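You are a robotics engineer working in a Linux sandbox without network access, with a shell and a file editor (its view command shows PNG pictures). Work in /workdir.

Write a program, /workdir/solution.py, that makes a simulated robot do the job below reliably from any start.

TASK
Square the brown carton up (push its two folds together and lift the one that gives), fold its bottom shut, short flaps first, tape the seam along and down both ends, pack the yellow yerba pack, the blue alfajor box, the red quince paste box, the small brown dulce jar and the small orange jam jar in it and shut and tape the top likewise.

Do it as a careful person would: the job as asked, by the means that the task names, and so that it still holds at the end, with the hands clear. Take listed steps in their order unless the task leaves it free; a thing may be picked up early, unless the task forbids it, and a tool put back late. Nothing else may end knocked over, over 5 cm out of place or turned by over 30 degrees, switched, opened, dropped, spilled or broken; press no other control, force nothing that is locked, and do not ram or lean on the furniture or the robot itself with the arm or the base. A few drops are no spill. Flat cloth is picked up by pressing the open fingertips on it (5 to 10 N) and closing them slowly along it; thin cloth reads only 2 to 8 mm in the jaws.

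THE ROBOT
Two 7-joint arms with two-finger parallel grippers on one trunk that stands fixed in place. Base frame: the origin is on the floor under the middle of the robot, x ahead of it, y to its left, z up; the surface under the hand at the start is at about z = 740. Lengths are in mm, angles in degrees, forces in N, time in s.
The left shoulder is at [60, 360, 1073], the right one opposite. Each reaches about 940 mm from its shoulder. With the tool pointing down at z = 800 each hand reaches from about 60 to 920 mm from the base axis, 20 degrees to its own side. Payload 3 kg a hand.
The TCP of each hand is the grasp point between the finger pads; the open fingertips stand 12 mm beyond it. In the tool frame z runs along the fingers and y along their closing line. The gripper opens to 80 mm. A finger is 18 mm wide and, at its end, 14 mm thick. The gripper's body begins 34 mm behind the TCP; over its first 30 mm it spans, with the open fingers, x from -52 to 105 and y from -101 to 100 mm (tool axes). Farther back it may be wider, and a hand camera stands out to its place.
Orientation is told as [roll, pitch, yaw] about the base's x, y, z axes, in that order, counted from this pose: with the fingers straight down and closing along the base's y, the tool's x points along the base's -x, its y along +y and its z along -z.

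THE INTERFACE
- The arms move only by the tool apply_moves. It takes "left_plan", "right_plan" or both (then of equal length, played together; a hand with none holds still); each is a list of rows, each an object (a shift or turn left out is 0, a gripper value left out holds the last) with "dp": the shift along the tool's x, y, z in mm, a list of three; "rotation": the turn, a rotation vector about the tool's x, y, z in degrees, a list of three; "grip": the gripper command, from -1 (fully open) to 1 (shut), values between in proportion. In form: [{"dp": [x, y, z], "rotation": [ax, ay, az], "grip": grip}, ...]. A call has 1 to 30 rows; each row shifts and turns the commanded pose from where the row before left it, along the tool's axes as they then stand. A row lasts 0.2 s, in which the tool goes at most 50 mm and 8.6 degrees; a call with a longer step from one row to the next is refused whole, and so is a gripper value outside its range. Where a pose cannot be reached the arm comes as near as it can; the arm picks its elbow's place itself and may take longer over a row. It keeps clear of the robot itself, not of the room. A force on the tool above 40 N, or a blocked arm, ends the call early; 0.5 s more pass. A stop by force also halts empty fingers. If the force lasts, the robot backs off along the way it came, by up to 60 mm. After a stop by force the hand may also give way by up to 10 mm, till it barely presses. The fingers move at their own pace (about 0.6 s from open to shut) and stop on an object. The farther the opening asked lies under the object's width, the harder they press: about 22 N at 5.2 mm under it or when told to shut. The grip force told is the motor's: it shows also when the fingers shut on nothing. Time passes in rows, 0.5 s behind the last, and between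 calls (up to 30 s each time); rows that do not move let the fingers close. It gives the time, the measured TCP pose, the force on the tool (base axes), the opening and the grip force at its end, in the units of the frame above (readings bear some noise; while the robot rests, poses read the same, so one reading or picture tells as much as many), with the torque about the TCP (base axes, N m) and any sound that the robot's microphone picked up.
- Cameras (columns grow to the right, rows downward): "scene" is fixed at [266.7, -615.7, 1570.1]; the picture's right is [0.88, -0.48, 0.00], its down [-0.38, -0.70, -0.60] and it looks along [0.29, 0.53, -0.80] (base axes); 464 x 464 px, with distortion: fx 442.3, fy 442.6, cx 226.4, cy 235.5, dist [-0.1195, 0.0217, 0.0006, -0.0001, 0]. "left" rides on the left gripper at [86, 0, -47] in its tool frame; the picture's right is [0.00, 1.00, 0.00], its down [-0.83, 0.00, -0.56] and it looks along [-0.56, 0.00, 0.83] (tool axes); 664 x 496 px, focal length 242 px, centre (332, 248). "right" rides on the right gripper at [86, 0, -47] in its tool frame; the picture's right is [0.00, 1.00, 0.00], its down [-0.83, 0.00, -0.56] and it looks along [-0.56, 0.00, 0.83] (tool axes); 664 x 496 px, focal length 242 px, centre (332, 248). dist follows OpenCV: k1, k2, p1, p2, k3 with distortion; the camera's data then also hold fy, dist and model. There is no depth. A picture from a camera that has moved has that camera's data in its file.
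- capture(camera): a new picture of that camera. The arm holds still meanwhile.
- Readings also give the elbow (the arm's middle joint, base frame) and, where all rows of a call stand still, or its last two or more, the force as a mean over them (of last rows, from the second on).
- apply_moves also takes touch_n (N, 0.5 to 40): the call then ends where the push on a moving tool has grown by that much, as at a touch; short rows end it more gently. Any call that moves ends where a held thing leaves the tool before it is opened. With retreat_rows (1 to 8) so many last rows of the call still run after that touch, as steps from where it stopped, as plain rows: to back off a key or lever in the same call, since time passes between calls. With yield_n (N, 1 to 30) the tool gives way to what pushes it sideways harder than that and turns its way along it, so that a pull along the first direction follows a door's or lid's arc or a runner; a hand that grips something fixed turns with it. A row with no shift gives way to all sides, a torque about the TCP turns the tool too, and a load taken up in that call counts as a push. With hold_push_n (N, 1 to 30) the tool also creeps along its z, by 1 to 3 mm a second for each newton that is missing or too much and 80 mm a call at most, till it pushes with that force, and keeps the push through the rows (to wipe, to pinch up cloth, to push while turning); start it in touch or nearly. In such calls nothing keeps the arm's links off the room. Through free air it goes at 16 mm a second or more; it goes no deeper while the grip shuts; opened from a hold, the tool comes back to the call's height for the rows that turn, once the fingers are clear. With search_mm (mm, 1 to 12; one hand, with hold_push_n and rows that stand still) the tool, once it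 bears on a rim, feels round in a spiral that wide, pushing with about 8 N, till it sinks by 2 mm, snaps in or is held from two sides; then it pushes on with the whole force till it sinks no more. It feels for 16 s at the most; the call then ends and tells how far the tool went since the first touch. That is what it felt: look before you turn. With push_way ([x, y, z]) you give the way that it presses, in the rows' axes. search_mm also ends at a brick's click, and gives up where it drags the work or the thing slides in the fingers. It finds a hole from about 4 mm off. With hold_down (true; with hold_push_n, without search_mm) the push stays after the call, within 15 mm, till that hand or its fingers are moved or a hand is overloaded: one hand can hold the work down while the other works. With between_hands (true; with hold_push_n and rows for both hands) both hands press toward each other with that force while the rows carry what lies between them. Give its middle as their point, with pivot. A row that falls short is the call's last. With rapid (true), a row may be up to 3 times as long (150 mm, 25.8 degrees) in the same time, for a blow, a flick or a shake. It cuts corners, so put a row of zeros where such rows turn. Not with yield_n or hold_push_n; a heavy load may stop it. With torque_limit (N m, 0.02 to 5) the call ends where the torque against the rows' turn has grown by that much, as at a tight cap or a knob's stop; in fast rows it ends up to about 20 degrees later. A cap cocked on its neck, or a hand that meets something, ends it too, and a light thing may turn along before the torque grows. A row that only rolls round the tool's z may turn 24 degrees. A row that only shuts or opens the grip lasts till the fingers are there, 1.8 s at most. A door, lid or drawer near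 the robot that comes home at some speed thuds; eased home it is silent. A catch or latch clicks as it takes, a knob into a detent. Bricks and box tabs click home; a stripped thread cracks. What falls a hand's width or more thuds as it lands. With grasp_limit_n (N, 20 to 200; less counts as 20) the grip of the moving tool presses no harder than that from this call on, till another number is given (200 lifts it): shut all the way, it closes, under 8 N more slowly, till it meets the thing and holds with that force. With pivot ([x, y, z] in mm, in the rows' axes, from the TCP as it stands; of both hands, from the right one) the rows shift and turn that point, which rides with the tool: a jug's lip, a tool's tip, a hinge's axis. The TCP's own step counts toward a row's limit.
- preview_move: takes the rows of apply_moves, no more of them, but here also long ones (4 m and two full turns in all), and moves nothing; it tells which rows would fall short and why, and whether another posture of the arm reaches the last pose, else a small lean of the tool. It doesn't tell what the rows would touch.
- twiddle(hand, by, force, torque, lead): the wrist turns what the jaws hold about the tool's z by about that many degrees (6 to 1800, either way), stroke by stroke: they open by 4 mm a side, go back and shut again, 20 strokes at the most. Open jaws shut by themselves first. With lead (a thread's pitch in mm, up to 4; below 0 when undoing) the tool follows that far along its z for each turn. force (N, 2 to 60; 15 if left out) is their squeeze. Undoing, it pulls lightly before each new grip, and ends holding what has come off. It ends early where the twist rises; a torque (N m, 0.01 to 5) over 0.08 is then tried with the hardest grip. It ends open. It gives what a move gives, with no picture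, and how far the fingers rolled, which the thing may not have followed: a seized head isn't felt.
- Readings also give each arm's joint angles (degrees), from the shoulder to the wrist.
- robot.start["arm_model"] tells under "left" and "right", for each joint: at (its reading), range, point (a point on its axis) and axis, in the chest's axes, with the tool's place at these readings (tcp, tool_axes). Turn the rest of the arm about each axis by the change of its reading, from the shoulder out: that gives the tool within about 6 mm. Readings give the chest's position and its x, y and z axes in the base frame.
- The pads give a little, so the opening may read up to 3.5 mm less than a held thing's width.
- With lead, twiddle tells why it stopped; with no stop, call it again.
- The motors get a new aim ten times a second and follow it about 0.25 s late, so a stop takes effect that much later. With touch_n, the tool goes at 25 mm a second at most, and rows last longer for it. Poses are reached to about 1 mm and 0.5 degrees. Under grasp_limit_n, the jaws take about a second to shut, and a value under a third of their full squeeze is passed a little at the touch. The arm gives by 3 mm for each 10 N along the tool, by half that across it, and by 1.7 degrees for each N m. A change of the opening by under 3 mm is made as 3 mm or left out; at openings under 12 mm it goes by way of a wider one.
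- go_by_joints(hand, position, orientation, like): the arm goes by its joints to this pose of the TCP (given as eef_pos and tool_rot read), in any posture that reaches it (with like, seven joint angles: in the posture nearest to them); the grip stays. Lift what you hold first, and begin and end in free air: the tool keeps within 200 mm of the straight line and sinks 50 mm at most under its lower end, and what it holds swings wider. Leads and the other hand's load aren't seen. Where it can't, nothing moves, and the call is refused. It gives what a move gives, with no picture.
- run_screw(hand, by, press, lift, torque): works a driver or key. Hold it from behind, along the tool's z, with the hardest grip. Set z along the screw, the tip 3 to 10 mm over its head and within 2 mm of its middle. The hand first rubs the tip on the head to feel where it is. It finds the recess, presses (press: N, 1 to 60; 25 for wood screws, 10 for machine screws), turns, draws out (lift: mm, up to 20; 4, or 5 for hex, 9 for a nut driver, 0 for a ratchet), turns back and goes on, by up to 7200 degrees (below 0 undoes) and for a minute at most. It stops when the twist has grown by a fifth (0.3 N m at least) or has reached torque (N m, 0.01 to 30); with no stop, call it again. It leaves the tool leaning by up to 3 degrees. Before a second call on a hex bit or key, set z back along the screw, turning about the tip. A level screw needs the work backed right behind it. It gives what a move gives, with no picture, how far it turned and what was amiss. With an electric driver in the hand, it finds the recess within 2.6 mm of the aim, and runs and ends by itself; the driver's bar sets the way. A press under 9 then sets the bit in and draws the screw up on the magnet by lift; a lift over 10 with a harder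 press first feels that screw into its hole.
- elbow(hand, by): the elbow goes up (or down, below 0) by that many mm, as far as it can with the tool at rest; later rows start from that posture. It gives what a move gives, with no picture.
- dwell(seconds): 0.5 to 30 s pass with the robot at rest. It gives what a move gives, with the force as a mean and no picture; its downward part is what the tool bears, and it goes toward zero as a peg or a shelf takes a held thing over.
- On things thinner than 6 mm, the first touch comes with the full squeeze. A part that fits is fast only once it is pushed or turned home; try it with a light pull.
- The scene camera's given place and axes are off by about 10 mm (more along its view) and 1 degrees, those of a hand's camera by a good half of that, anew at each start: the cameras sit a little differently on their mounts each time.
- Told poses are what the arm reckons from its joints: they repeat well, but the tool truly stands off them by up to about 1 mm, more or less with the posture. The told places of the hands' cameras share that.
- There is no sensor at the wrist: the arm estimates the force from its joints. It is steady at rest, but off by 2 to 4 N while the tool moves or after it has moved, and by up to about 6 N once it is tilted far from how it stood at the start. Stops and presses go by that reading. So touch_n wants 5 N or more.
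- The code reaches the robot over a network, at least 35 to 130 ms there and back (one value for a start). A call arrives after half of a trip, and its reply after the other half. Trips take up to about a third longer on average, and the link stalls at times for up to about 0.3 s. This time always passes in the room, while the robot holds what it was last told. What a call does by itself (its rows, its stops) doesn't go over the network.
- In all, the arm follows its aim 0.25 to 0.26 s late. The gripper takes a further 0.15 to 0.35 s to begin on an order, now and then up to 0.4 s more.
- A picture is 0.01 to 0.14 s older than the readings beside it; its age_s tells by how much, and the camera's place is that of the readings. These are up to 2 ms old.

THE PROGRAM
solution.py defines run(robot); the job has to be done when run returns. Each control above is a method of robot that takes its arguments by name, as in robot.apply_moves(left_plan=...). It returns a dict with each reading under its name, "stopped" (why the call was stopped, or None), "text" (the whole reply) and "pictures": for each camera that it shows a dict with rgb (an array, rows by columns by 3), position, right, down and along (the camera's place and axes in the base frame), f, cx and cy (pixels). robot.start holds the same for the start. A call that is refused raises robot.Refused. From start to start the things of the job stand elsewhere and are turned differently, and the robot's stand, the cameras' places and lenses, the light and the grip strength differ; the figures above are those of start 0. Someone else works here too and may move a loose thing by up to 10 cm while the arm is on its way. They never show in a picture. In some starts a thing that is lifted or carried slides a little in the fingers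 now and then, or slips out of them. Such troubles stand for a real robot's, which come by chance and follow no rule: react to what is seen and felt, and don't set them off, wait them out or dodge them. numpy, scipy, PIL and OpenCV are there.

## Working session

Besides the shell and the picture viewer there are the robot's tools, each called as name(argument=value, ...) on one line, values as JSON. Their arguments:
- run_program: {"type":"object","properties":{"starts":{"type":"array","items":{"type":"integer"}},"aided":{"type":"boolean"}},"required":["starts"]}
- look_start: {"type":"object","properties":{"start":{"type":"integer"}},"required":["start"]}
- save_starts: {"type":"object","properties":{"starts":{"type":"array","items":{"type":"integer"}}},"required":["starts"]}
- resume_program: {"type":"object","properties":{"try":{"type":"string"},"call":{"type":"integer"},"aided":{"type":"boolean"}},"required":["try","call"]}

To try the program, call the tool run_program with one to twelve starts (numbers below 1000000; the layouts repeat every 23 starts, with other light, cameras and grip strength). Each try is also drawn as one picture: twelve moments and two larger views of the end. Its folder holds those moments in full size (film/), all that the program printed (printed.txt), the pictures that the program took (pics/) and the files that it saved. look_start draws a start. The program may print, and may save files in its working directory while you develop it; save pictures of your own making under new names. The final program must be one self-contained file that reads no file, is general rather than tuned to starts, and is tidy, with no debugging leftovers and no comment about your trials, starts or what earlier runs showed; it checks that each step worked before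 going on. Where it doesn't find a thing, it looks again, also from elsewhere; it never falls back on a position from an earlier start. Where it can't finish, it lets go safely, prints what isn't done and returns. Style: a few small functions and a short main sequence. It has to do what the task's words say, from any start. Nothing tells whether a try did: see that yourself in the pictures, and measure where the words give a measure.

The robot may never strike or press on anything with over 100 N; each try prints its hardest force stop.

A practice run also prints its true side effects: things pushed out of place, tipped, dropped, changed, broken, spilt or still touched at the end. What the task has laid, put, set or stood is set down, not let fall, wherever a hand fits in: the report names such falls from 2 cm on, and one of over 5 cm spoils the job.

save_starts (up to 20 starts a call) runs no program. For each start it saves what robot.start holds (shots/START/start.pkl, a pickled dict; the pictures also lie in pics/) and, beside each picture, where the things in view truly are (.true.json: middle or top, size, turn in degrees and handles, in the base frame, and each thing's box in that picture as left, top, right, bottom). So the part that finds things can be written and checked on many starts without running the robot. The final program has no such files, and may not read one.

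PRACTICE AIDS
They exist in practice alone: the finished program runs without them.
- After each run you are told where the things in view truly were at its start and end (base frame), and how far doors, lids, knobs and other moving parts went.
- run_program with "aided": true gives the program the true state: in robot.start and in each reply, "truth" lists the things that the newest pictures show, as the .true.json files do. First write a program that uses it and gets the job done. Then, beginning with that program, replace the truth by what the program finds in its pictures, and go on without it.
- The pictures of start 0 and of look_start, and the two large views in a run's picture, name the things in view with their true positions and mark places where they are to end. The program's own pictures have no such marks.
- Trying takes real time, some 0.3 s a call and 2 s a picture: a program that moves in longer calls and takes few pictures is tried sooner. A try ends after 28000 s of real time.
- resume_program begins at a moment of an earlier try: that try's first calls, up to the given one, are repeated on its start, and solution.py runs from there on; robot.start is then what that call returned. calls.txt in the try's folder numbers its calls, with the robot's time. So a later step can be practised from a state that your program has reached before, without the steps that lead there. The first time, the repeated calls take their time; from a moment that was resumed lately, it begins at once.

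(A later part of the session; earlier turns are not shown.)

View /tmp/m.png

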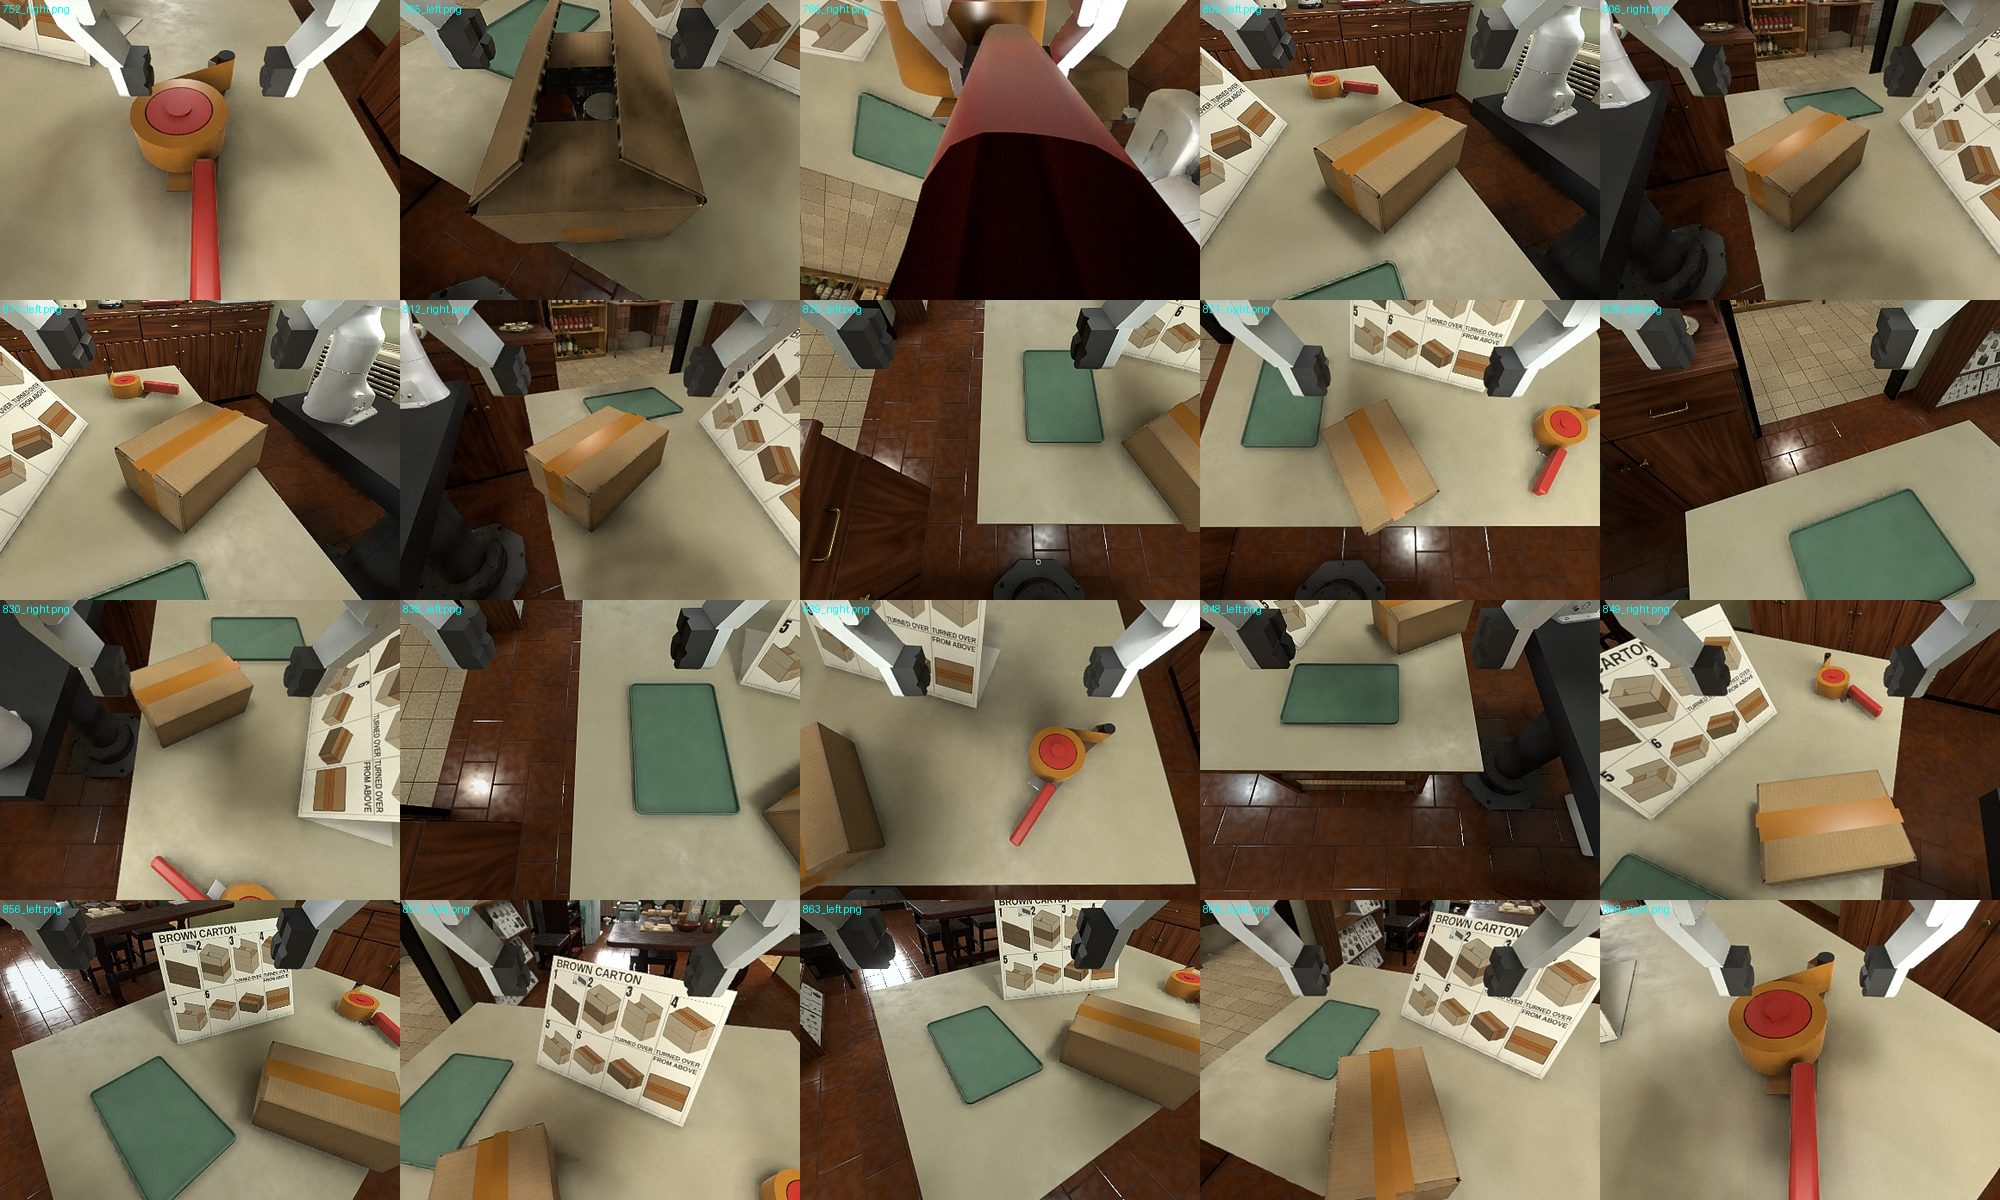

